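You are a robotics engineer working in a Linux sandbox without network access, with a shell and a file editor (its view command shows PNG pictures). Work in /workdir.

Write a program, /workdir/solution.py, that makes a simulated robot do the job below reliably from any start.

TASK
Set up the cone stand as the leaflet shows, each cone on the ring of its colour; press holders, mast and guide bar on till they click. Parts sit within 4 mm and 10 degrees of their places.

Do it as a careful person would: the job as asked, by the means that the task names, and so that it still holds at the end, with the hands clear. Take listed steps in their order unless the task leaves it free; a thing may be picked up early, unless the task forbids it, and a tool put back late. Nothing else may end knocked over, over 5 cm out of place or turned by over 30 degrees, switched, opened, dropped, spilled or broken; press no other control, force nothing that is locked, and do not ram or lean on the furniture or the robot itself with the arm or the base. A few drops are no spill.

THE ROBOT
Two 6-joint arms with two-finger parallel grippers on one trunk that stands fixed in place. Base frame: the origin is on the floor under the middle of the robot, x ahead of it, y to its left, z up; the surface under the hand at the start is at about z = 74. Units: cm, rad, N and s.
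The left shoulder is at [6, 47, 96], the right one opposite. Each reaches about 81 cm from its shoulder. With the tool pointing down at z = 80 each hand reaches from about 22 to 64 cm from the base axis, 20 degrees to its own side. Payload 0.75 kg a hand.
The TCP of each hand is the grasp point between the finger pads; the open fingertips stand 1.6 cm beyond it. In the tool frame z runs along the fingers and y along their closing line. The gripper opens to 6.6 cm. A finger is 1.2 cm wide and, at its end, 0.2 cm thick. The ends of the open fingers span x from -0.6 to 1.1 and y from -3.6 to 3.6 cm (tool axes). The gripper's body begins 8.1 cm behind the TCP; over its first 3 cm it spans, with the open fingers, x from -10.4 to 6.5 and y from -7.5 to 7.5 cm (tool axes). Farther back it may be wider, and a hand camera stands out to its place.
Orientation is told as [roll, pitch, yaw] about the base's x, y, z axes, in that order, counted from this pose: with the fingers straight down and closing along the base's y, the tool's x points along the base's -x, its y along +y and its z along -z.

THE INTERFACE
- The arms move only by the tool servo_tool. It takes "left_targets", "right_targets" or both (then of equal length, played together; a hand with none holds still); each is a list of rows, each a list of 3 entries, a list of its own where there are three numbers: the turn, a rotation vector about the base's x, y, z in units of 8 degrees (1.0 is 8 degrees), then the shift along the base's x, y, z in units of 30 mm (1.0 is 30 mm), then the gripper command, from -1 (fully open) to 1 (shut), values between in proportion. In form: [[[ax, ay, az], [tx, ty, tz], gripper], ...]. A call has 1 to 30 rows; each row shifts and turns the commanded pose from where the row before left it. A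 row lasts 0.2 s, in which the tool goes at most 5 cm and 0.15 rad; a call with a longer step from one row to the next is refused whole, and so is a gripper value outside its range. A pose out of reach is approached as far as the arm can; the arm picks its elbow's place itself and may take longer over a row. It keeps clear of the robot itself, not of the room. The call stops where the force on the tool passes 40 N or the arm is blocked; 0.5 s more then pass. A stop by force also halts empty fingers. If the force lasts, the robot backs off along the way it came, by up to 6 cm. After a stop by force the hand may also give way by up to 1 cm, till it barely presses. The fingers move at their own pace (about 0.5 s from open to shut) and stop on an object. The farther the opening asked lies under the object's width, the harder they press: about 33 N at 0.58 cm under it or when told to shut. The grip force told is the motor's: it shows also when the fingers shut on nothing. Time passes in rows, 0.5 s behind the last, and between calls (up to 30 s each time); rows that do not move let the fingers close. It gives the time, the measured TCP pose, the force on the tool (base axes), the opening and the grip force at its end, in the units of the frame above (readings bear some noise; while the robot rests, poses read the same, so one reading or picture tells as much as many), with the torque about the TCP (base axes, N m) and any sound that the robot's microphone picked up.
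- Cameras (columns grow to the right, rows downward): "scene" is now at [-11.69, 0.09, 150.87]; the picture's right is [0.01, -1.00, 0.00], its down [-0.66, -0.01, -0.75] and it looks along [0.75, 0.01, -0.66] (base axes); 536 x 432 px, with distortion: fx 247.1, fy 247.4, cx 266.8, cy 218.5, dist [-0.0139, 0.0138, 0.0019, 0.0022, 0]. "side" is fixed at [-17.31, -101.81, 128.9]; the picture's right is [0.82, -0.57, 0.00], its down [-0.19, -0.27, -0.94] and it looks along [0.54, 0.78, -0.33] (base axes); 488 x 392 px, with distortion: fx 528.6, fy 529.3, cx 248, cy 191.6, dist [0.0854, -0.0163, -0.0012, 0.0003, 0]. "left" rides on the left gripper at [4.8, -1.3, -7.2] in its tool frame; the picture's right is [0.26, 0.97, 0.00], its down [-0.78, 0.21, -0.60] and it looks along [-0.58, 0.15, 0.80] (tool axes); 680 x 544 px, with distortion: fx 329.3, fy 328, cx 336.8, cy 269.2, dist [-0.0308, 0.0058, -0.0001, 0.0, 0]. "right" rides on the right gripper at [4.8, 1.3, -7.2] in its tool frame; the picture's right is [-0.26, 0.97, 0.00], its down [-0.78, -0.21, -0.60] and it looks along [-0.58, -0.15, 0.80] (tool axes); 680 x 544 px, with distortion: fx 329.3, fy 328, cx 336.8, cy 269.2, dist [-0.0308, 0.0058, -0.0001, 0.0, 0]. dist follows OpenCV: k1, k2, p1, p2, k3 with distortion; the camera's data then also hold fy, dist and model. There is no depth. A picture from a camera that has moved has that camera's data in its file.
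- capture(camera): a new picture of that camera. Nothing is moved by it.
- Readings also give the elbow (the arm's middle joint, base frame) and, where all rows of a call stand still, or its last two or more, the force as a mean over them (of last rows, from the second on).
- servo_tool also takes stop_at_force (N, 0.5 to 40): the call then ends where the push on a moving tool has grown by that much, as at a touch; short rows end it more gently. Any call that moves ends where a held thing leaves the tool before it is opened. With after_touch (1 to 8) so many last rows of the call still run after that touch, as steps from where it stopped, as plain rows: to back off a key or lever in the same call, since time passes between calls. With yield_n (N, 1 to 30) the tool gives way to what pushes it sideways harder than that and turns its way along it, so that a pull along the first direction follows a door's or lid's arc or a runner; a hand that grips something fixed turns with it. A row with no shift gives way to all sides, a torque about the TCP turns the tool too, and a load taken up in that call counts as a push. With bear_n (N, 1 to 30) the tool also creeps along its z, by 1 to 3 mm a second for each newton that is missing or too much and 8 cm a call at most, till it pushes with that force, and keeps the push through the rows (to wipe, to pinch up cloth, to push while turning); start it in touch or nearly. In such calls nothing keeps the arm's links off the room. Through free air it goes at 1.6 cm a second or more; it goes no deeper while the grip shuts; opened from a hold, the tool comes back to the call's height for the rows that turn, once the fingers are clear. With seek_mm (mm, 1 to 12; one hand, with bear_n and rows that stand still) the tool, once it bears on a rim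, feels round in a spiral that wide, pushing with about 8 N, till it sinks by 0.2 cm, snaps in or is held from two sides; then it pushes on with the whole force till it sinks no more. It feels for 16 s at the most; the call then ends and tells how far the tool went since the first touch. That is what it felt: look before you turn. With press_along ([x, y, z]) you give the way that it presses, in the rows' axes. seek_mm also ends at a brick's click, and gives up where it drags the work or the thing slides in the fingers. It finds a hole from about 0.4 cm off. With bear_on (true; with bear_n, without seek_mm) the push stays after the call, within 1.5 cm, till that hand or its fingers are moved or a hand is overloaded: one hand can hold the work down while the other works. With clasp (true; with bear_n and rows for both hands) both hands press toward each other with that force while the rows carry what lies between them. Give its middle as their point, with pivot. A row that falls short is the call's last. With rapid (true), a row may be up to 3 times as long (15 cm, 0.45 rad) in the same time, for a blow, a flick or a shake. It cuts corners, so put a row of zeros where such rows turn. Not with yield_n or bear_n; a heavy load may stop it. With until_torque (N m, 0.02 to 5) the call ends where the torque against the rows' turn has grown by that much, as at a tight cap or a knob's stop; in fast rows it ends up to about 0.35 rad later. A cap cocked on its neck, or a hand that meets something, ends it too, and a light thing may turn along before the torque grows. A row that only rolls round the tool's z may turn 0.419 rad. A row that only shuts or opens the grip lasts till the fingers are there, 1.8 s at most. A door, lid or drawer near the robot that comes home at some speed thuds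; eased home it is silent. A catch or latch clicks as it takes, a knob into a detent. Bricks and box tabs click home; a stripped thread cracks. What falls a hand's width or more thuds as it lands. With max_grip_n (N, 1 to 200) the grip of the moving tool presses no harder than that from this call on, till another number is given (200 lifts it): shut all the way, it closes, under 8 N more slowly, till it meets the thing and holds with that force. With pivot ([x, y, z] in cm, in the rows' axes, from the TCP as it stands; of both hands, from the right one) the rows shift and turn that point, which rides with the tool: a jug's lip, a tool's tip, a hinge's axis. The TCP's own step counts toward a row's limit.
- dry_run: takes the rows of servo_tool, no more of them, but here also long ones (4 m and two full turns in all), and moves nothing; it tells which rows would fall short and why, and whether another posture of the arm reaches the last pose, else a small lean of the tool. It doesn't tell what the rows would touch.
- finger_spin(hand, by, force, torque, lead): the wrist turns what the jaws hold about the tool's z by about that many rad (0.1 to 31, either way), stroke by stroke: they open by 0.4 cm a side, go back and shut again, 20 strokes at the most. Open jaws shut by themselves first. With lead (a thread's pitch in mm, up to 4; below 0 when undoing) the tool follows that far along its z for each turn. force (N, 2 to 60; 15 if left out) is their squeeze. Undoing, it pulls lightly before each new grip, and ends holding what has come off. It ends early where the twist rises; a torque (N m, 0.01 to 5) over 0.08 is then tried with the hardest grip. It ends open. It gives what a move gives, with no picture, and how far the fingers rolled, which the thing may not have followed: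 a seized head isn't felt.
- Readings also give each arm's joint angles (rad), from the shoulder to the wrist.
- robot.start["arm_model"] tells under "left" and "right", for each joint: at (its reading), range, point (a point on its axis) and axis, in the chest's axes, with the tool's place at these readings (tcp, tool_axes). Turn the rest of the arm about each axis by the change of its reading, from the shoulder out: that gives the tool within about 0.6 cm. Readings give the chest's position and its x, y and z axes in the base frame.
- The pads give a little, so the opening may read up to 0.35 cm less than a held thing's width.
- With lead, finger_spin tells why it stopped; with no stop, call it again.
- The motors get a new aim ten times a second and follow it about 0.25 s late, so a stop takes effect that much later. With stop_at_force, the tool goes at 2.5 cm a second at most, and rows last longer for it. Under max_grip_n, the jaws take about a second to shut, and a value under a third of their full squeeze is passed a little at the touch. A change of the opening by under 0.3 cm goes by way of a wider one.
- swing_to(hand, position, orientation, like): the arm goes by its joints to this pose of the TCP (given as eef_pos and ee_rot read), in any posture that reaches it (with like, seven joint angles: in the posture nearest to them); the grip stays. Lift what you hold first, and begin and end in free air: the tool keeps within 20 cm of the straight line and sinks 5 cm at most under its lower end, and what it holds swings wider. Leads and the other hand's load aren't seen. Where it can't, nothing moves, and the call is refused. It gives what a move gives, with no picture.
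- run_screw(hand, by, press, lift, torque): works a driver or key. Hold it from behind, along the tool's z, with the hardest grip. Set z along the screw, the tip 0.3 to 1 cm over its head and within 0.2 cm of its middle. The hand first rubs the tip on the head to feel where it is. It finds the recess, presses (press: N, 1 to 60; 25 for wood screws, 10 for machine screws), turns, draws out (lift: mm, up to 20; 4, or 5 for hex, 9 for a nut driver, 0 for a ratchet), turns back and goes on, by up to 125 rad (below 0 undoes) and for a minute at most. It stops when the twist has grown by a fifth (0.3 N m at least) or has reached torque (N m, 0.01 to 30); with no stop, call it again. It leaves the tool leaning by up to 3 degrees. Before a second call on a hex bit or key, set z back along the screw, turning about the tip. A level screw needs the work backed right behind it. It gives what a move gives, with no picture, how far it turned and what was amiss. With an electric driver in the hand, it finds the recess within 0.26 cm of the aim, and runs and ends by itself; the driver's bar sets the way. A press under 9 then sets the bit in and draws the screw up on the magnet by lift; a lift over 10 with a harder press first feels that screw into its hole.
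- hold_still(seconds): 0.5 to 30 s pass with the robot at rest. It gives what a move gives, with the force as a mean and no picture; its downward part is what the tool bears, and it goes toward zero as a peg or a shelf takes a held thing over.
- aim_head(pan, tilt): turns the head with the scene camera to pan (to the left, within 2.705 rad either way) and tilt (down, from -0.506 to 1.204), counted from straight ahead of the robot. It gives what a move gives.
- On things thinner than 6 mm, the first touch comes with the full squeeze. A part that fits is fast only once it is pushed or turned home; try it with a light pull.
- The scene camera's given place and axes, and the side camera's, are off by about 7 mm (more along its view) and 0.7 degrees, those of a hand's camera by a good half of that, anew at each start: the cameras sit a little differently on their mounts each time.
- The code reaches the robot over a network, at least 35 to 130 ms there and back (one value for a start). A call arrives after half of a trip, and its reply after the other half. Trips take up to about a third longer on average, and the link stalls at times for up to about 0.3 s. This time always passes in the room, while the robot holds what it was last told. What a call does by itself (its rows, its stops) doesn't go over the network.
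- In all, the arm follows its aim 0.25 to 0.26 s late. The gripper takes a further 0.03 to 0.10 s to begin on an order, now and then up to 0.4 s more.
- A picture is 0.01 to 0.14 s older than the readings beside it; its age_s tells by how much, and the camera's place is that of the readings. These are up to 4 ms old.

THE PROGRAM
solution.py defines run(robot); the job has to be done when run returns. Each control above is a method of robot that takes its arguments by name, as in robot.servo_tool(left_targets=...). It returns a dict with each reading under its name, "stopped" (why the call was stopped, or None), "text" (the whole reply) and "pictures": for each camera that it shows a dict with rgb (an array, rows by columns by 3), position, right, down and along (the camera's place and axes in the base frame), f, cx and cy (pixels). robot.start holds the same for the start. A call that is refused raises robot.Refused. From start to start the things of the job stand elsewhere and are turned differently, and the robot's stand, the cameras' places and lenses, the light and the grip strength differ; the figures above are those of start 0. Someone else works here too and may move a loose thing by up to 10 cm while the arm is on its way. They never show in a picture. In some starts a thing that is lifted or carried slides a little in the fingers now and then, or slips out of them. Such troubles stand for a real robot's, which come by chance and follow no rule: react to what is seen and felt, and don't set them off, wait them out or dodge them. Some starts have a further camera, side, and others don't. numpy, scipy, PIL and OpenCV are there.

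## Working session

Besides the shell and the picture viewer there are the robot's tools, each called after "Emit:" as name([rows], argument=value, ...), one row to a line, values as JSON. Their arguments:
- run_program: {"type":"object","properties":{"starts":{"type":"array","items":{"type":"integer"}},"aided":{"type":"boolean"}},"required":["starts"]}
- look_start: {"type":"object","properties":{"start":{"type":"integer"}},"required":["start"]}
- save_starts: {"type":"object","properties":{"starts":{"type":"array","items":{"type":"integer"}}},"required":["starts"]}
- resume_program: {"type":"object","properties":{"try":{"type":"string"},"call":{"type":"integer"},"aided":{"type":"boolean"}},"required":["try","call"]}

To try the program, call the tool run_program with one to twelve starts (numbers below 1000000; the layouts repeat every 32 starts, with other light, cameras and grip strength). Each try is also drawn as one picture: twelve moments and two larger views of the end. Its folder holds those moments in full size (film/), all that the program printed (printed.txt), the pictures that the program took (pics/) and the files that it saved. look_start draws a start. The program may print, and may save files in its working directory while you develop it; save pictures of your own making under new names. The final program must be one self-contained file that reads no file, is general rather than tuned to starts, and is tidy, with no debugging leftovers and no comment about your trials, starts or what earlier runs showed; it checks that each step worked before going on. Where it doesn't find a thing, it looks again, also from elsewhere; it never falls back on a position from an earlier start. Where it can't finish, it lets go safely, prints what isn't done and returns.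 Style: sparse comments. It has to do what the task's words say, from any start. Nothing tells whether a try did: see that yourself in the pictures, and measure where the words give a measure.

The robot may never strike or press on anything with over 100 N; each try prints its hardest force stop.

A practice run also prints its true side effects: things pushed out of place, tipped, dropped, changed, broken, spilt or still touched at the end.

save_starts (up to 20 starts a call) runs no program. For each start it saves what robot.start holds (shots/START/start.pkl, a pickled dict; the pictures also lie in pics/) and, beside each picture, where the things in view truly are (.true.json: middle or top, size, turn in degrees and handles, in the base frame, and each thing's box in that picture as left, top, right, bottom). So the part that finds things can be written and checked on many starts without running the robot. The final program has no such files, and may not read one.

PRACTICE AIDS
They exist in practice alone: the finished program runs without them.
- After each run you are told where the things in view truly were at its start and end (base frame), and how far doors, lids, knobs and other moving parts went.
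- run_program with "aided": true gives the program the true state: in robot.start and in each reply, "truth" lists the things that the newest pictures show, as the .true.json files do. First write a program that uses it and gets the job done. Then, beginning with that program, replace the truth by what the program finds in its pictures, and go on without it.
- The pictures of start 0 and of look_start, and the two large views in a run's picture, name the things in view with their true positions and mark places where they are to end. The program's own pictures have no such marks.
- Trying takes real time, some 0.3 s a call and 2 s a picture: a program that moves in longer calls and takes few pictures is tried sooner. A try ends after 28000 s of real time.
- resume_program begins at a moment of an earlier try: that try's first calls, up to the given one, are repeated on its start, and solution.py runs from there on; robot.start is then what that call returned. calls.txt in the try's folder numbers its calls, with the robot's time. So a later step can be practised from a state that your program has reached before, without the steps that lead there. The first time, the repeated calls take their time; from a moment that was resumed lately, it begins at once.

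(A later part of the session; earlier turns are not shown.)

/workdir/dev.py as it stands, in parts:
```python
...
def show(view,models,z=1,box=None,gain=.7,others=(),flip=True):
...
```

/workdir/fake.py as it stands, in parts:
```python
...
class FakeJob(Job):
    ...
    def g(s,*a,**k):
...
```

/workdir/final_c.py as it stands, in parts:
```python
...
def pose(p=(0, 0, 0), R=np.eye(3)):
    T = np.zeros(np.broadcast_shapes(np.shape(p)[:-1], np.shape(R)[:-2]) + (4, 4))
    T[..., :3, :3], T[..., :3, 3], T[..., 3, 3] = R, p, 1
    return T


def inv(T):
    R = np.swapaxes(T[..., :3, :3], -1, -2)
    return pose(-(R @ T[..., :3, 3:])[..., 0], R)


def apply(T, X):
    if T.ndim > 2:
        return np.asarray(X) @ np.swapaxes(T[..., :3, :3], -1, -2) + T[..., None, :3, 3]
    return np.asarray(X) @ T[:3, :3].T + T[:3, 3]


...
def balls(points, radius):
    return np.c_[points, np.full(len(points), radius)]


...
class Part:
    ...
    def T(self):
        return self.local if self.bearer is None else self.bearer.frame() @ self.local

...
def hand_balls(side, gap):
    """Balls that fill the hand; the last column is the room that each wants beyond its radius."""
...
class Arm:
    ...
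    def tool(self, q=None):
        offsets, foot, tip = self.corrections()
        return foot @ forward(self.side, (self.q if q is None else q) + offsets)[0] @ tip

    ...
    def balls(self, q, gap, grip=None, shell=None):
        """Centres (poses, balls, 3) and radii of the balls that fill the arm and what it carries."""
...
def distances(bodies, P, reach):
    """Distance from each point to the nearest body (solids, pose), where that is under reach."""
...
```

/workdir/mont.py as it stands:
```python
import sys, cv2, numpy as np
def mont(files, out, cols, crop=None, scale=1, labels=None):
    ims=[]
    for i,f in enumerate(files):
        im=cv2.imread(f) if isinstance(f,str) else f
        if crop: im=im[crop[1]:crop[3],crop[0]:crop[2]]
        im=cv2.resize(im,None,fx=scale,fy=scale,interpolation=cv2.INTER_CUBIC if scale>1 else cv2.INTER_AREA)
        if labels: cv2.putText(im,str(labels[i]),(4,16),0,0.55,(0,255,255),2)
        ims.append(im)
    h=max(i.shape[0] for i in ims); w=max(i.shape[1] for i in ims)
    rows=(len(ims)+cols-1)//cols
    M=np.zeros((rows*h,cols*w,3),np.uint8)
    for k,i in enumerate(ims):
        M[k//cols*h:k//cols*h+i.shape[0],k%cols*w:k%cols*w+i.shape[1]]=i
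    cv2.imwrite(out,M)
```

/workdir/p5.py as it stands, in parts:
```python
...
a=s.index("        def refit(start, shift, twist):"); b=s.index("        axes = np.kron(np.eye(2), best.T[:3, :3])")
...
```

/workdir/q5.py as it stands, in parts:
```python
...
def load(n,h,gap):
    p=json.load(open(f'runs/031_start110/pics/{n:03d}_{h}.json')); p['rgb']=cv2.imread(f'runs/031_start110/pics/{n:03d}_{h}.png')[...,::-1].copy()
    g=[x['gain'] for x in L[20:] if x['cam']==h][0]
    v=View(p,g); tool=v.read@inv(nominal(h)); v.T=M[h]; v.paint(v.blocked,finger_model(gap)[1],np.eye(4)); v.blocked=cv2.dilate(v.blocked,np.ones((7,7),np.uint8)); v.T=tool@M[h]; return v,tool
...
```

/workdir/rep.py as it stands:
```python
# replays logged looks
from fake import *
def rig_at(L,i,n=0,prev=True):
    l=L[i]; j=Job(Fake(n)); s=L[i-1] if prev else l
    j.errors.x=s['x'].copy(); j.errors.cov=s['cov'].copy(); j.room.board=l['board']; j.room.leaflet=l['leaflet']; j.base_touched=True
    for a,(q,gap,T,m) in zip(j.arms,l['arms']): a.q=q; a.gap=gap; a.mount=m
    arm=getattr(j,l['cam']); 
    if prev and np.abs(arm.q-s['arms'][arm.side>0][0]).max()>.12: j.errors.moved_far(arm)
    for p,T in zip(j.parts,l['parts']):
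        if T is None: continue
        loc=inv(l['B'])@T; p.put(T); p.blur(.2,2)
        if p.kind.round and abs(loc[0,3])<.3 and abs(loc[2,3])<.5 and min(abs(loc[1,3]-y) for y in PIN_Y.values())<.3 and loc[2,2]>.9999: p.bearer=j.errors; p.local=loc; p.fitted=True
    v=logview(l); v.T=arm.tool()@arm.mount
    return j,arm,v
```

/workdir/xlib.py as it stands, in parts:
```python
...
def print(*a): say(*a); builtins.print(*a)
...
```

Emit:
run_program(starts=[210,211,212,213,214,215,216,217,218,219,220,221], aided=false)

```text
start 210: the program ran to its end; ended at 666 s after 278 calls; force stops 0; side effects: none; picture: runs/039_start210/film.png
truly, at the start (base frame, cm): overlock cone middle [54.3, -28.9, 79.3], turned 82.0 degrees; overlock cone middle [47.3, 34.5, 80.6], turned 35.0 degrees; overlock cone middle [34.8, -18.9, 80.6], turned -148.0 degrees; overlock cone middle [35.7, 30.6, 80.6], turned 145.0 degrees; cone holder middle [57.9, 35.3, 77.4], turned -151.0 degrees; cone holder middle [30.6, 7.4, 76.8], turned -96.0 degrees; cone holder middle [65.0, -21.2, 76.7], turned -146.0 degrees; cone holder middle [44.7, -29.6, 76.1], turned 57.0 degrees; stand mast middle [42.5, 5.6, 76.6], turned -107.0 degrees; guide bar middle [36.7, 5.5, 76.3], turned -90.0 degrees; cone stand board middle [47.5, 5.5, 75.3], turned -90.0 degrees; stand base middle [53.0, 5.5, 78.3], turned -90.0 degrees
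truly, at the end (base frame, cm): overlock cone middle [53.0, 17.4, 83.2], turned 153.0 degrees; overlock cone middle [53.0, 10.3, 83.1], turned -83.0 degrees; overlock cone middle [53.0, 0.8, 83.1], turned 123.0 degrees; overlock cone middle [53.1, -6.5, 83.1], turned 8.0 degrees; cone holder middle [53.0, 17.5, 79.7], turned -76.0 degrees; cone holder middle [53.0, 10.3, 79.6], turned 62.0 degrees; cone holder middle [53.0, 0.7, 79.6], turned -87.0 degrees; cone holder middle [53.0, -6.5, 79.6], turned -17.0 degrees; stand mast middle [53.0, 5.5, 90.3], turned 89.0 degrees; guide bar middle [53.0, 5.5, 102.8], turned -90.0 degrees
The cone stand is set up.

start 211: the program ran to its end; ended at 849 s after 368 calls; force stops 0; side effects: none; picture: runs/039_start211/film.png
truly, at the start (base frame, cm): overlock cone middle [56.9, -21.1, 80.6], turned 93.0 degrees; overlock cone middle [43.2, 31.0, 80.6], turned 111.0 degrees; overlock cone middle [32.6, -16.9, 80.6], turned -11.0 degrees; overlock cone middle [65.5, 33.1, 79.3], turned -171.0 degrees; cone holder middle [33.2, 33.8, 77.4], turned 50.0 degrees; cone holder middle [30.5, 17.0, 76.8], turned 104.0 degrees; cone holder middle [64.4, -22.9, 76.8], turned -88.0 degrees; cone holder middle [30.4, -4.7, 76.8], turned 73.0 degrees; stand mast middle [42.5, 5.6, 76.6], turned -113.0 degrees; guide bar middle [36.7, 5.5, 76.3], turned -90.0 degrees; cone stand board middle [47.5, 5.5, 75.3], turned -90.0 degrees; stand base middle [53.0, 5.5, 78.3], turned -90.0 degrees
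truly, at the end (base frame, cm): overlock cone middle [53.0, 17.5, 83.1], turned 166.0 degrees; overlock cone middle [53.0, 10.3, 83.1], turned -163.0 degrees; overlock cone middle [53.0, 0.6, 83.1], turned 53.0 degrees; overlock cone middle [53.1, -6.6, 83.1], turned 117.0 degrees; cone holder middle [53.0, 17.5, 79.6], turned -118.0 degrees; cone holder middle [53.0, 10.3, 79.6], turned -117.0 degrees; cone holder middle [53.0, -6.5, 79.6], turned -149.0 degrees; cone holder middle [53.0, 0.7, 79.6], turned 147.0 degrees; stand mast middle [53.0, 5.5, 90.3], turned -90.0 degrees; guide bar middle [53.0, 5.5, 102.8], turned -90.0 degrees
Trouble: the right arm can't reach
The cone stand is set up.

start 212: the program ran to its end; ended at 701 s after 292 calls; force stops 0; side effects: none; picture: runs/039_start212/film.png
truly, at the start (base frame, cm): overlock cone middle [28.8, -13.6, 80.6], turned 110.0 degrees; overlock cone middle [42.8, 27.3, 80.6], turned -15.0 degrees; overlock cone middle [49.7, -38.6, 76.4], turned -1.0 degrees; overlock cone middle [53.0, 22.0, 80.6], turned -90.0 degrees; cone holder middle [33.3, 33.5, 76.8], turned 74.0 degrees; cone holder middle [55.3, 30.8, 77.4], turned 26.0 degrees; cone holder middle [37.4, -36.1, 76.1], turned 108.0 degrees; cone holder middle [30.7, -22.6, 77.4], turned 76.0 degrees; stand mast middle [37.5, 0.6, 76.6], turned -114.0 degrees; guide bar middle [28.9, 10.8, 76.1], turned -70.0 degrees; cone stand board middle [42.5, 0.5, 75.3], turned -90.0 degrees; stand base middle [48.0, 0.5, 78.3], turned -90.0 degrees
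truly, at the end (base frame, cm): overlock cone middle [48.0, 12.5, 83.1], turned 165.0 degrees; overlock cone middle [48.1, 5.3, 83.1], turned -131.0 degrees; overlock cone middle [48.0, -4.3, 83.2], turned 73.0 degrees; overlock cone middle [47.9, -11.5, 83.2], turned 155.0 degrees; cone holder middle [48.0, 5.3, 79.6], turned -93.0 degrees; cone holder middle [48.0, 12.5, 79.6], turned 145.0 degrees; cone holder middle [48.0, -11.5, 79.7], turned 90.0 degrees; cone holder middle [48.0, -4.3, 79.7], turned -50.0 degrees; stand mast middle [48.0, 0.5, 90.3], turned 88.0 degrees; guide bar middle [48.0, 0.5, 102.8], turned 90.0 degrees
Trouble: the blue cone slipped out of the hand
The cone stand is set up.

start 213: the program ran to its end; ended at 904 s after 368 calls; force stops 0; side effects: none; picture: runs/039_start213/film.png
truly, at the start (base frame, cm): overlock cone middle [62.3, -28.9, 80.6], turned 5.0 degrees; overlock cone middle [40.6, 19.1, 80.6], turned -111.0 degrees; overlock cone middle [49.6, -24.2, 80.6], turned 87.0 degrees; overlock cone middle [53.6, 27.3, 80.6], turned 14.0 degrees; cone holder middle [35.4, 9.0, 76.8], turned -178.0 degrees; cone holder middle [48.1, 37.4, 76.1], turned -141.0 degrees; cone holder middle [41.9, -17.2, 77.4], turned -32.0 degrees; cone holder middle [39.0, -27.3, 77.4], turned 85.0 degrees; stand mast middle [47.5, 0.6, 76.6], turned -114.0 degrees; guide bar middle [41.7, 0.5, 76.3], turned -90.0 degrees; cone stand board middle [52.5, 0.5, 75.3], turned -90.0 degrees; stand base middle [58.0, 0.5, 78.3], turned -90.0 degrees
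truly, at the end (base frame, cm): overlock cone middle [58.0, 12.6, 83.1], turned 128.0 degrees; overlock cone middle [58.0, 5.2, 83.1], turned 0.0 degrees; overlock cone middle [57.9, -4.4, 83.1], turned 9.0 degrees; overlock cone middle [58.1, -11.5, 83.1], turned 120.0 degrees; cone holder middle [58.0, 5.3, 79.6], turned -43.0 degrees; cone holder middle [58.0, 12.5, 79.6], turned -76.0 degrees; cone holder middle [58.0, -4.3, 79.6], turned 108.0 degrees; cone holder middle [58.0, -11.5, 79.6], turned 173.0 degrees; stand mast middle [58.0, 0.5, 90.3], turned 90.0 degrees; guide bar middle [58.0, 0.5, 102.8], turned -91.0 degrees
Trouble: the red cone slipped out of the hand
The cone stand is set up.

start 214: the program ran to its end; ended at 712 s after 289 calls; force stops 0; side effects: none; picture: runs/039_start214/film.png
truly, at the start (base frame, cm): overlock cone middle [61.3, -31.9, 80.6], turned -88.0 degrees; overlock cone middle [56.4, 18.6, 80.6], turned -101.0 degrees; overlock cone middle [51.5, -33.0, 80.6], turned -128.0 degrees; overlock cone middle [44.7, 31.0, 79.3], turned -148.0 degrees; cone holder middle [30.5, 24.4, 76.8], turned 178.0 degrees; cone holder middle [55.9, 27.8, 77.0], turned -173.0 degrees; cone holder middle [39.6, -24.9, 77.4], turned 46.0 degrees; cone holder middle [34.9, -35.3, 77.4], turned 163.0 degrees; stand mast middle [42.5, -4.4, 76.6], turned -127.0 degrees; guide bar middle [36.7, -4.5, 76.3], turned -90.0 degrees; cone stand board middle [47.5, -4.5, 75.3], turned -90.0 degrees; stand base middle [53.0, -4.5, 78.3], turned -90.0 degrees
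truly, at the end (base frame, cm): overlock cone middle [52.9, 7.5, 83.1], turned -112.0 degrees; overlock cone middle [53.1, 0.3, 83.1], turned -103.0 degrees; overlock cone middle [53.0, -9.2, 83.1], turned -9.0 degrees; overlock cone middle [52.9, -16.5, 83.1], turned 47.0 degrees; cone holder middle [53.0, 0.3, 79.6], turned -74.0 degrees; cone holder middle [53.0, 7.5, 79.6], turned 55.0 degrees; cone holder middle [53.0, -9.3, 79.6], turned -176.0 degrees; cone holder middle [53.0, -16.5, 79.6], turned -65.0 degrees; stand mast middle [53.0, -4.5, 90.3], turned 92.0 degrees; guide bar middle [53.0, -4.5, 102.8], turned -90.0 degrees
The cone stand is set up.

start 215: the program ran to its end; ended at 718 s after 294 calls; force stops 0; side effects: none; picture: runs/039_start215/film.png
truly, at the start (base frame, cm): overlock cone middle [59.7, -19.2, 80.6], turned 121.0 degrees; overlock cone middle [40.1, 32.9, 80.6], turned -148.0 degrees; overlock cone middle [37.8, -14.1, 80.6], turned -169.0 degrees; overlock cone middle [58.1, 33.1, 80.6], turned -126.0 degrees; cone holder middle [31.0, 36.2, 76.9], turned 157.0 degrees; cone holder middle [49.1, 38.4, 76.8], turned -22.0 degrees; cone holder middle [30.4, -0.2, 76.8], turned 2.0 degrees; cone holder middle [39.1, -27.7, 76.8], turned 119.0 degrees; stand mast middle [42.5, 5.6, 76.6], turned -118.0 degrees; guide bar middle [36.7, 5.5, 76.3], turned -90.0 degrees; cone stand board middle [47.5, 5.5, 75.3], turned -90.0 degrees; stand base middle [53.0, 5.5, 78.3], turned -90.0 degrees
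truly, at the end (base frame, cm): overlock cone middle [52.8, 17.4, 83.1], turned -154.0 degrees; overlock cone middle [52.8, 10.1, 83.2], turned 133.0 degrees; overlock cone middle [52.9, 0.6, 83.2], turned -110.0 degrees; overlock cone middle [52.7, -6.5, 83.1], turned 142.0 degrees; cone holder middle [52.9, 10.2, 79.7], turned -80.0 degrees; cone holder middle [52.9, 17.4, 79.6], turned -147.0 degrees; cone holder middle [52.8, 0.6, 79.7], turned 94.0 degrees; cone holder middle [52.8, -6.6, 79.6], turned -111.0 degrees; stand mast middle [52.9, 5.4, 90.3], turned -90.0 degrees; guide bar middle [52.9, 5.4, 102.8], turned -91.0 degrees
The cone stand is set up.

start 216: the program ran to its end; ended at 766 s after 304 calls; force stops 0; side effects: none; picture: runs/039_start216/film.png
truly, at the start (base frame, cm): overlock cone middle [51.1, -17.2, 80.6], turned -98.0 degrees; overlock cone middle [69.8, 36.9, 76.3], turned -87.0 degrees; overlock cone middle [52.8, -34.7, 76.4], turned 177.0 degrees; overlock cone middle [52.3, 33.0, 80.6], turned 74.0 degrees; cone holder middle [61.0, 25.6, 77.4], turned -177.0 degrees; cone holder middle [31.1, 24.5, 76.9], turned -33.0 degrees; cone holder middle [39.8, -18.2, 77.4], turned 180.0 degrees; cone holder middle [64.0, -24.6, 76.9], turned 103.0 degrees; stand mast middle [42.5, 5.6, 76.6], turned -121.0 degrees; guide bar middle [36.7, 5.5, 76.3], turned -90.0 degrees; cone stand board middle [47.5, 5.5, 75.3], turned -90.0 degrees; stand base middle [53.0, 5.5, 78.3], turned -90.0 degrees
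truly, at the end (base frame, cm): overlock cone middle [52.9, 17.5, 83.1], turned -23.0 degrees; overlock cone middle [52.9, 10.2, 83.1], turned 97.0 degrees; overlock cone middle [53.0, 0.8, 83.1], turned -48.0 degrees; overlock cone middle [53.1, -6.5, 83.1], turned 160.0 degrees; cone holder middle [53.0, 17.5, 79.6], turned 170.0 degrees; cone holder middle [53.0, 10.3, 79.6], turned 84.0 degrees; cone holder middle [53.0, -6.5, 79.6], turned -25.0 degrees; cone holder middle [53.0, 0.7, 79.6], turned 100.0 degrees; stand mast middle [53.0, 5.5, 90.3], turned 88.0 degrees; guide bar middle [53.0, 5.5, 102.8], turned -91.0 degrees
The cone stand is set up.

start 217: the program ran to its end; ended at 742 s after 313 calls; force stops 0; side effects: none; picture: runs/039_start217/film.png
truly, at the start (base frame, cm): overlock cone middle [58.0, -21.0, 80.6], turned -90.0 degrees; overlock cone middle [57.0, 29.1, 80.6], turned 65.0 degrees; overlock cone middle [41.0, -18.0, 80.6], turned 60.0 degrees; overlock cone middle [44.0, 37.1, 79.3], turned -170.0 degrees; cone holder middle [33.1, 28.9, 77.4], turned -48.0 degrees; cone holder middle [46.6, 22.0, 77.4], turned -22.0 degrees; cone holder middle [45.0, -34.7, 76.1], turned 150.0 degrees; cone holder middle [33.1, -29.9, 77.4], turned 58.0 degrees; stand mast middle [42.5, 0.6, 76.6], turned -120.0 degrees; guide bar middle [36.7, 0.5, 76.3], turned -90.0 degrees; cone stand board middle [47.5, 0.5, 75.3], turned -90.0 degrees; stand base middle [53.0, 0.5, 78.3], turned -90.0 degrees
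truly, at the end (base frame, cm): overlock cone middle [53.1, 12.4, 83.1], turned -95.0 degrees; overlock cone middle [53.1, 5.2, 83.2], turned 89.0 degrees; overlock cone middle [53.0, -4.2, 83.1], turned -148.0 degrees; overlock cone middle [53.0, -11.5, 83.1], turned -94.0 degrees; cone holder middle [53.0, 5.3, 79.7], turned 150.0 degrees; cone holder middle [53.0, 12.5, 79.6], turned -129.0 degrees; cone holder middle [53.0, -11.5, 79.6], turned -48.0 degrees; cone holder middle [53.0, -4.3, 79.6], turned -3.0 degrees; stand mast middle [53.0, 0.5, 90.3], turned -89.0 degrees; guide bar middle [53.0, 0.5, 102.8], turned -90.0 degrees
The cone stand is set up.

start 218: the program ran to its end; ended at 788 s after 347 calls; force stops 0; side effects: ts cone green on the floor; picture: runs/039_start218/film.png
truly, at the start (base frame, cm): overlock cone middle [61.8, -33.2, 80.6], turned 162.0 degrees; overlock cone middle [43.2, 29.8, 79.3], turned -2.0 degrees; overlock cone middle [49.4, -35.2, 80.6], turned 35.0 degrees; overlock cone middle [61.3, 21.5, 80.6], turned 75.0 degrees; cone holder middle [38.9, 20.4, 77.4], turned -118.0 degrees; cone holder middle [40.0, 12.9, 77.4], turned -162.0 degrees; cone holder middle [37.0, -27.0, 77.4], turned -167.0 degrees; cone holder middle [31.0, -35.1, 76.9], turned 116.0 degrees; stand mast middle [42.5, -4.4, 76.6], turned -128.0 degrees; guide bar middle [30.2, 10.1, 74.9], turned -90.0 degrees; cone stand board middle [47.5, -4.5, 75.3], turned -90.0 degrees; stand base middle [53.0, -4.5, 78.3], turned -90.0 degrees
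truly, at the end (base frame, cm): overlock cone middle [61.8, -33.2, 80.6], turned 162.0 degrees; overlock cone middle [17.2, 27.5, 2.4], turned 88.0 degrees; overlock cone middle [49.4, -35.2, 80.6], turned 35.0 degrees; overlock cone middle [61.3, 21.5, 80.6], turned 75.0 degrees; cone holder middle [53.0, 7.5, 79.6], turned -121.0 degrees; cone holder middle [53.0, 0.3, 79.6], turned -93.0 degrees; cone holder middle [53.0, -9.3, 79.6], turned 74.0 degrees; cone holder middle [53.0, -16.5, 79.6], turned -33.0 degrees; stand mast middle [42.5, -4.4, 76.6], turned -131.0 degrees; guide bar middle [30.2, 10.1, 74.9], turned -90.0 degrees
Trouble: the hand didn't get to a holder
Trouble: the green cone wasn't found
Trouble: the green cone wasn't found
Trouble: the green cone wasn't found
Trouble: the green cone wasn't found
Trouble: the green cone wasn't found
Trouble: the green cone wasn't found
Trouble: the green cone wasn't found
Trouble: the green cone wasn't found
Not fitted: the yellow cone, the green cone, the red cone, the blue cone, the mast, the guide bar

start 219: the program ran to its end; ended at 738 s after 303 calls; force stops 0; side effects: none; picture: runs/039_start219/film.png
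truly, at the start (base frame, cm): overlock cone middle [70.1, -25.7, 76.4], turned 141.0 degrees; overlock cone middle [49.4, 40.8, 79.3], turned 109.0 degrees; overlock cone middle [50.7, -35.1, 76.4], turned -174.0 degrees; overlock cone middle [59.7, 32.1, 80.6], turned -15.0 degrees; cone holder middle [37.3, 36.4, 77.4], turned 79.0 degrees; cone holder middle [37.0, 22.6, 77.4], turned -10.0 degrees; cone holder middle [34.9, -13.1, 77.4], turned 62.0 degrees; cone holder middle [35.7, -30.1, 76.1], turned 161.0 degrees; stand mast middle [42.5, 5.6, 76.6], turned -118.0 degrees; guide bar middle [36.7, 5.5, 76.3], turned -90.0 degrees; cone stand board middle [47.5, 5.5, 75.3], turned -90.0 degrees; stand base middle [53.0, 5.5, 78.3], turned -90.0 degrees
truly, at the end (base frame, cm): overlock cone middle [52.9, 17.4, 83.1], turned -41.0 degrees; overlock cone middle [53.0, 10.3, 83.1], turned -55.0 degrees; overlock cone middle [52.8, 0.7, 83.1], turned -143.0 degrees; overlock cone middle [52.8, -6.6, 83.1], turned -111.0 degrees; cone holder middle [53.0, 17.5, 79.6], turned -53.0 degrees; cone holder middle [53.0, 10.3, 79.6], turned -147.0 degrees; cone holder middle [52.9, 0.7, 79.6], turned -28.0 degrees; cone holder middle [52.9, -6.5, 79.6], turned 26.0 degrees; stand mast middle [52.9, 5.5, 90.3], turned -89.0 degrees; guide bar middle [52.9, 5.5, 102.8], turned -90.0 degrees
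Trouble: the red cone slipped out of the hand
The cone stand is set up.

start 220: the program ran to its end; ended at 736 s after 301 calls; force stops 0; side effects: none; picture: runs/039_start220/film.png
truly, at the start (base frame, cm): overlock cone middle [70.4, -16.3, 76.4], turned 92.0 degrees; overlock cone middle [54.5, 31.4, 80.6], turned 85.0 degrees; overlock cone middle [44.5, -24.1, 79.3], turned -24.0 degrees; overlock cone middle [50.2, 45.7, 79.3], turned -71.0 degrees; cone holder middle [38.5, 33.4, 77.4], turned -104.0 degrees; cone holder middle [61.9, 40.0, 77.4], turned 12.0 degrees; cone holder middle [51.9, -11.3, 77.4], turned 100.0 degrees; cone holder middle [32.8, -7.0, 77.4], turned -5.0 degrees; stand mast middle [42.5, 10.6, 76.6], turned -120.0 degrees; guide bar middle [31.6, 12.8, 74.9], turned -90.0 degrees; cone stand board middle [47.5, 10.5, 75.3], turned -90.0 degrees; stand base middle [53.0, 10.5, 78.3], turned -90.0 degrees; cone stand leaflet middle [75.7, 9.4, 87.3], turned -89.0 degrees
truly, at the end (base frame, cm): overlock cone middle [52.9, 22.4, 83.1], turned -130.0 degrees; overlock cone middle [52.9, 15.2, 83.2], turned -60.0 degrees; overlock cone middle [53.1, 5.6, 83.1], turned -117.0 degrees; overlock cone middle [53.1, -1.4, 83.1], turned 114.0 degrees; cone holder middle [53.0, 22.5, 79.6], turned -138.0 degrees; cone holder middle [53.0, 15.3, 79.7], turned 32.0 degrees; cone holder middle [53.0, -1.5, 79.6], turned 145.0 degrees; cone holder middle [53.0, 5.7, 79.6], turned -31.0 degrees; stand mast middle [53.0, 10.5, 90.3], turned -91.0 degrees; guide bar middle [53.0, 10.5, 102.8], turned 90.0 degrees
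The cone stand is set up.

start 221: the program ran to its end; ended at 766 s after 320 calls; force stops 0; side effects: none; picture: runs/039_start221/film.png
truly, at the start (base frame, cm): overlock cone middle [70.7, -21.8, 76.3], turned -105.0 degrees; overlock cone middle [51.3, 34.8, 80.6], turned -81.0 degrees; overlock cone middle [47.8, -34.9, 76.4], turned 43.0 degrees; overlock cone middle [59.9, 45.3, 76.4], turned 90.0 degrees; cone holder middle [32.6, 32.0, 77.4], turned 111.0 degrees; cone holder middle [54.7, 27.2, 77.4], turned -176.0 degrees; cone holder middle [45.4, -16.7, 77.4], turned 79.0 degrees; cone holder middle [33.4, -22.0, 77.4], turned 20.0 degrees; stand mast middle [42.5, 5.6, 76.6], turned -117.0 degrees; guide bar middle [28.9, 8.3, 74.8], turned -85.0 degrees; cone stand board middle [47.5, 5.5, 75.3], turned -90.0 degrees; stand base middle [53.0, 5.5, 78.3], turned -90.0 degrees
truly, at the end (base frame, cm): overlock cone middle [52.9, 17.4, 83.1], turned 173.0 degrees; overlock cone middle [52.9, 10.3, 83.1], turned -18.0 degrees; overlock cone middle [52.8, 0.7, 83.1], turned 6.0 degrees; overlock cone middle [52.8, -6.6, 83.1], turned 149.0 degrees; cone holder middle [52.9, 10.3, 79.6], turned 14.0 degrees; cone holder middle [52.9, 17.5, 79.6], turned 83.0 degrees; cone holder middle [52.9, -6.5, 79.6], turned -20.0 degrees; cone holder middle [52.9, 0.7, 79.6], turned -73.0 degrees; stand mast middle [52.9, 5.5, 90.3], turned -89.0 degrees; guide bar middle [52.9, 5.5, 102.8], turned -90.0 degrees
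The cone stand is set up.
```

```bash
cd /workdir
md5sum solution.py final_c.py; cat pv.py; ls runs/039_start218/pics | grep png | head -60 | tr '\n' ' '; echo; grep -n -B22 -A32 "didn't get to a holder" runs/037_start186/trace.txt | cut -c1-190
```

```text
5779b31a56cdb39b5db61a134bc663eb  solution.py
5779b31a56cdb39b5db61a134bc663eb  final_c.py
import sys,cv2,glob
from mont import mont
run=sys.argv[1]; ims=[];lab=[]
for n in sys.argv[2].split(','):
    f=glob.glob(f'runs/{run}/pics/{int(n):03d}_*.png')[0]; im=cv2.imread(f)
    if 'scene' not in f: im=cv2.rotate(im,cv2.ROTATE_180)
    z=float(sys.argv[3]) if len(sys.argv)>3 else .68
    ims.append(cv2.resize(im,None,fx=z,fy=z,interpolation=cv2.INTER_AREA)); lab.append(f.split('/')[-1][:-4])
mont(ims,'v/a.png',int(sys.argv[4]) if len(sys.argv)>4 else 4,labels=lab)
000_left.png 000_right.png 000_scene.png 000_side.png 005_scene.png 007_left.png 010_left.png 014_right.png 017_right.png 021_scene.png 023_right.png 026_right.png 028_right.png 032_left.png 036_left.png 047_left.png 054_left.png 057_left.png 063_left.png 076_right.png 082_right.png 085_right.png 089_right.png 099_right.png 105_right.png 108_right.png 114_right.png 125_left.png 129_scene.png 131_right.png 133_right.png 137_left.png 140_left.png 146_left.png 148_left.png 154_left.png 164_scene.png 166_right.png 168_right.png 170_right.png 172_right.png 175_right.png 177_right.png 179_right.png 181_right.png 184_right.png 186_right.png 189_left.png 192_left.png 194_left.png 196_left.png 198_left.png 202_scene.png 204_right.png 206_right.png 208_right.png 210_right.png 213_right.png 215_right.png 217_right.png 
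6-      new hol true [40.0, 12.9, 77.4] tilt 0/0 err [0.94 0.29 0.08]
7-      new yel true [61.8, -33.2, 80.6] tilt 0/0 err [0.62 0.21 0.11]
8-  look 4 right base True 0.25 0.3  0.1s
9-[13 t39 r50] search 
10-  look 5 scene
11-  look 6 right base True 0.05 0.1 yel+0.80 0.2s
12-      new red true [49.4, -35.2, 80.6] tilt 0/0 err [0.84 0.28 0.05]
13-  look 7 right base True 0.05 0.1 hol+0.84 0.1s
14-      new hol true [38.9, 20.4, 77.4] tilt 0/0 err [0.86 0.33 0.07]
15-      new mas true [42.5, -4.4, 76.6] tilt 90/91 err [ 0.9   0.39 -0.26]
16-  look 8 right base True 0.03 0.0 yel+0.87 red+0.89 0.2s
17-      new hol true [31.0, -35.1, 76.9] tilt 25/26 err [0.85 0.32 0.16]
18-      new hol true [37.0, -27.0, 77.4] tilt 0/1 err [0.78 0.29 0.12]
19-  look 9 right base True 0.04 0.1 hol+0.92 hol+0.88 yel+0.85 red+0.96 0.4s
20-  look 10 left base True 0.26 0.2 hol+0.88 hol+0.92 mas+0.96 0.3s
21-      new blu true [61.3, 21.5, 80.6] tilt 0/0 err [0.61 0.33 0.01]
22-    choose_grip a holder: 5.41 left pinch [-0.   0.   2.2] z [-0.55 -0.15 -0.82] toolz [-0.57 -0.12 -0.81]
23-[27 t76 r95] take left a holder
24-  look 11 left base None 0.0 0.0 hol+0.88 hol+0.80 mas+0.72 1.0s
25-        hol true [38.9, 20.4, 77.4] tilt 0/0 err [0.63 0.28 0.02] base [53.0, -4.5] -90.0 err [0.74 0.33]
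26-    slide left: F [0.7, -1.7, 2.2] gap 5.8
27-    slide left: F [4.0, -0.9, 12.0] gap 5.8
28:Trouble: the hand didn't get to a holder
29-    choose_grip a holder: 5.67 left pinch [-0.  -0.   2.2] z [-0.11  0.41 -0.91] toolz [-0.08  0.41 -0.91]
30-[35 t98 r116] take left a holder
31-  look 12 left base None 0.0 0.0 hol+0.88 0.1s
32-        hol true [38.9, 20.4, 77.4] tilt 0/0 err [0.64 0.37 0.02] base [53.0, -4.5] -90.0 err [0.74 0.33]
33-    slide left: F [-0.1, 0.1, -0.1] gap 5.8
34-    slide left: F [2.4, -1.4, -0.9] gap 5.8
35-    slide left: F [2.0, -1.2, 0.0] gap 3.5
36-  look 13 left base None 0.0 0.0 hol+0.83 0.1s
37-        hol true [39.0, 20.4, 81.8] tilt 0/0 err [0.67 0.34 0.08] base [53.0, -4.5] -90.0 err [0.74 0.33]
38-[45 t123 r138] insert left a holder
39-  look 14 left base True 0.03 0.1 hol+0.81 0.2s
40-        hol true [53.2, 7.8, 85.8] tilt 2/2 err [ 0.74  0.32 -0.02] base [53.0, -4.5] -90.0 err [0.75 0.33]
41-    slide left: F [-3.0, 4.0, 0.1] gap 3.5 off [-0.08  0.04  5.1 ] true [52.9, 7.5, 84.7] tilt 0/0 err [ 0.75  0.37 -0.  ] base [53.0, -4.5] -90.0 err [0.75 0.33]
42-    lower left a holder: F [1.2, -0.6, -0.7] gap 3.5 off [-0.02  0.04  3.15] true [53.0, 7.5, 82.8] tilt 1/1 err [ 0.74  0.35 -0.05] base [53.0, -4.5] -90.0 err [0.75 0.33]
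43-  look 15 left base True 0.0 0.0 hol+0.87 0.2s
44-        hol true [53.0, 7.5, 82.8] tilt 1/1 err [ 0.73  0.36 -0.04] base [53.0, -4.5] -90.0 err [0.76 0.36]
45-    slide left: F [-2.8, 3.5, 2.7] gap 3.5 off [ 0.04 -0.07  0.67] true [53.0, 7.5, 80.2] tilt 1/0 err [0.77 0.3  0.07] base [53.0, -4.5] -90.0 err [0.76 0.36]
46-    >> heard snap stopped None
47-    push 4: F [1.8, -2.1, 8.0] moved [-0.03  0.03 -0.64]
48-    press left a holder left: F [1.8, -2.1, 8.0] gap 3.5 off [ 0.02 -0.04  0.03] true [53.0, 7.5, 79.7] tilt 1/0 err [ 0.74  0.32 -0.07] base [53.0, -4.5] -90.0 err [0.76 0.36]
49-    slide left: F [0.7, -0.7, 0.0] gap 5.01
50-    choose_grip a holder: 5.40 right pinch [-0.   0.   2.2] z [-0.37  0.21 -0.91] toolz [-0.39  0.19 -0.9 ]
51-[58 t154 r176] take right a holder
52-  look 16 right base None 0.0 0.0 hol+0.51 hol+0.84 mas+1.00 0.3s
53-        hol true [37.0, -27.0, 77.4] tilt 0/0 err [0.84 0.31 0.01] base [53.0, -4.5] -90.0 err [0.76 0.36]
54-    slide right: F [-1.2, 1.1, 0.6] gap 5.81
55-    slide right: F [-0.9, -0.2, -1.4] gap 5.81
56-Trouble: the hand missed a holder
57-[65 t170 r190] search 
58-  look 17 scene
59-  look 18 right base True 0.02 0.0 hol+0.81 yel+0.86 mas+0.94 0.5s
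60-      new hol true [44.6, -22.8, 77.4] tilt 0/1 err [0.76 0.3  0.12]
```

View /workdir/runs/039_start218/film.png

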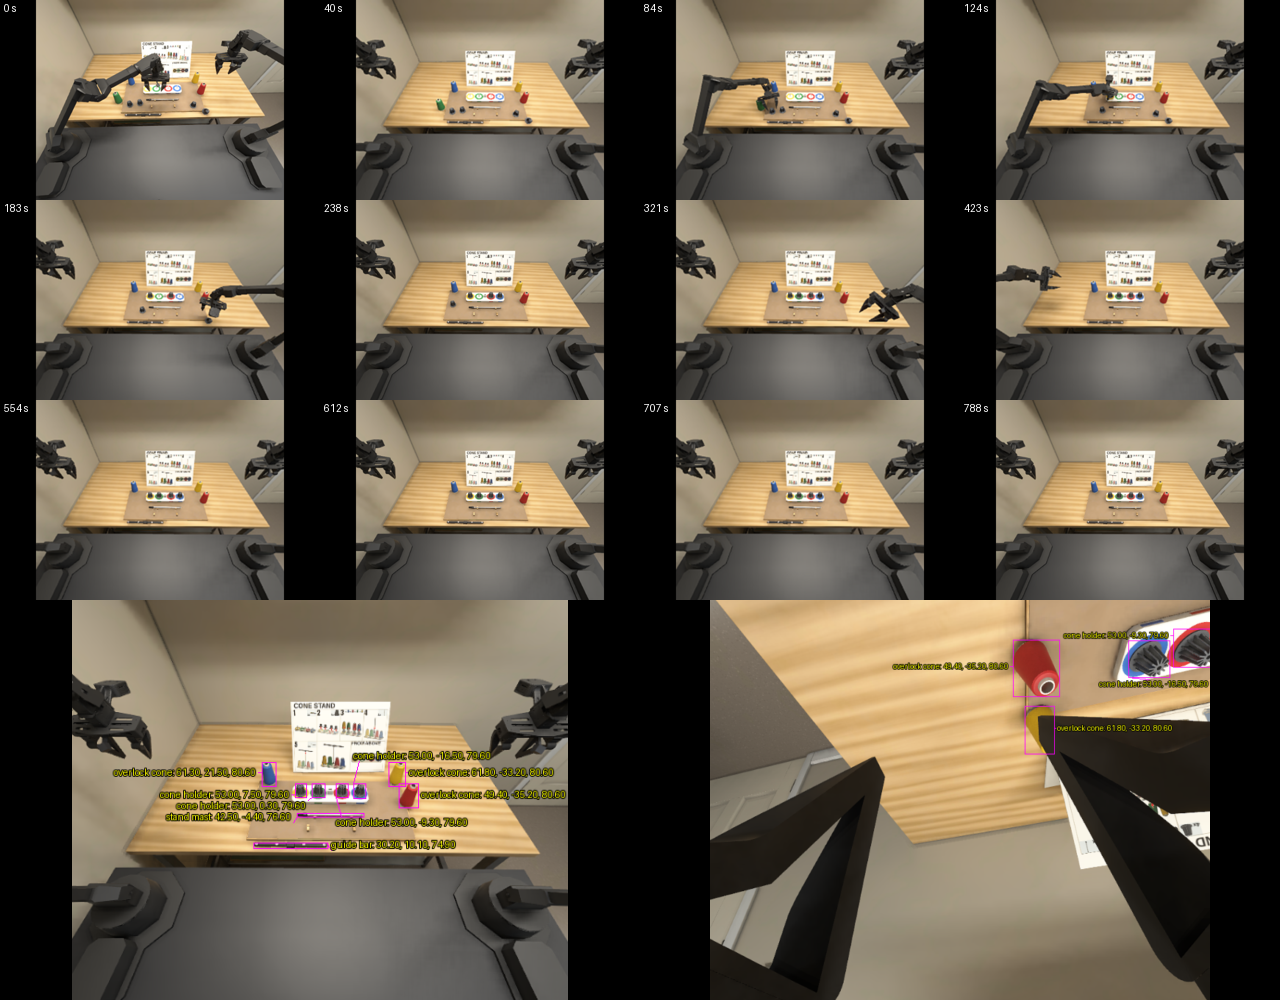

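```bash
cd /workdir && sed -n 1,8p runs/037_start186/trace.txt | cut -c1-170; cat > r186.py <<'E'
from rep import *
run='037_start186'; L=log(run); M=pickle.load(open(f'runs/{run}/moves.pkl','rb')); ims=[]
for i in (1,2,10,11,12,13):
    l=L[i]; T=l['parts'][5]
    print(i,'green est',None if T is None else (apply(T,[0,0,5.3]).round(1),T[:3,2].round(2)),'true',[(t['centre'],t['tilt']) for t in l['truth'] if 'overlock' in t['name'] and t['centre'][1]>25 and t['centre'][0]<55])
j,arm,v=rig_at(L,11,0,False); g=j.cones[1]
C=pose(np.array([43.2,29.8,74.0])+[.7,.33,0])
for m in [m for m in M if m['side']==arm.side and L[11]['call']<m['call']<=L[12]['call']]:
    P,r=arm.balls(m['q'][None],5.8); hb=hand_balls(-1,5.8); r[:len(hb)]=hb[:,3]
    d=distances([(g.kind.solids,C)],P[0],19)-r; W=arm.tool(m['q'])
    print(m['call'],'tool',W[:3,3].round(1),'miss',np.degrees(m['miss']).round(1),f'cone {d.min():.1f}',apply(inv(W),P[0,d.argmin()]).round(1),'cone top in tool',apply(inv(W)@C,[0,0,10.6]).round(1),'axis',(inv(W)@C)[:3,2].round(2))
for i in (1,10,11):
    j,arm,v=rig_at(L,i+0,0,False); ims.append(show(v,[(p.pieces,p.T) for p in j.parts if p.known],.9))
mont(ims,'v/a.png',3)
E
python3 r186.py 2>&1 | tail -20 | cut -c1-240
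```

```text
[0 t0 r0] find_base 
  look 0 scene
  look 1 left base True 1.28 1.0  0.2s
  look 2 left base True 0.02 0.2  0.1s
  look 3 right base True 0.9 2.1  0.2s
      new hol true [40.0, 12.9, 77.4] tilt 0/0 err [0.94 0.29 0.08]
      new yel true [61.8, -33.2, 80.6] tilt 0/0 err [0.62 0.21 0.11]
  look 4 right base True 0.25 0.3  0.1s
1 green est None true [([43.2, 29.8, 79.3], 0)]
2 green est None true [([43.2, 29.8, 79.3], 0)]
10 green est None true [([43.2, 29.8, 79.3], 0)]
11 green est None true [([43.2, 29.8, 79.3], 0)]
12 green est None true [([43.1, 29.8, 79.3], 0)]
13 green est None true [([43.1, 29.8, 79.3], 0)]
31 tool [40.5 20.8 79.2] miss [ 0.   0.1 -0.3 -0.1  0.   0.5] cone 0.2 [ 1.4 -6.2 -8.9] cone top in tool [ 1.2 -8.5 -7.3] axis [-0.57 -0.   -0.82]
32 tool [40.5 20.7 79.2] miss [-0.4 -1.  -0.8 -0.2  0.3  1.4] cone 0.2 [ 1.4 -6.2 -8.9] cone top in tool [ 1.4 -8.5 -7.5] axis [-0.56  0.   -0.83]
33 tool [40.4 20.7 79.2] miss [-0.3 -1.  -0.7 -0.3  0.1  1.6] cone 0.1 [ 1.4 -6.2 -8.9] cone top in tool [ 1.4 -8.5 -7.5] axis [-0.56  0.   -0.83]
34 tool [40.5 20.7 79.2] miss [-0.3 -1.  -0.7 -0.3  0.1  1.6] cone 0.1 [ 1.4 -6.2 -8.9] cone top in tool [ 1.4 -8.5 -7.5] axis [-0.56  0.   -0.83]
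38 tool [39.2 18.  83.3] miss [ 1.1  0.7  2.  -1.  -1.1 -0.3] cone 8.9 [ 0.  -3.   1.3] cone top in tool [-10.7  -6.4   3.9] axis [-0.45  0.01 -0.89]
```

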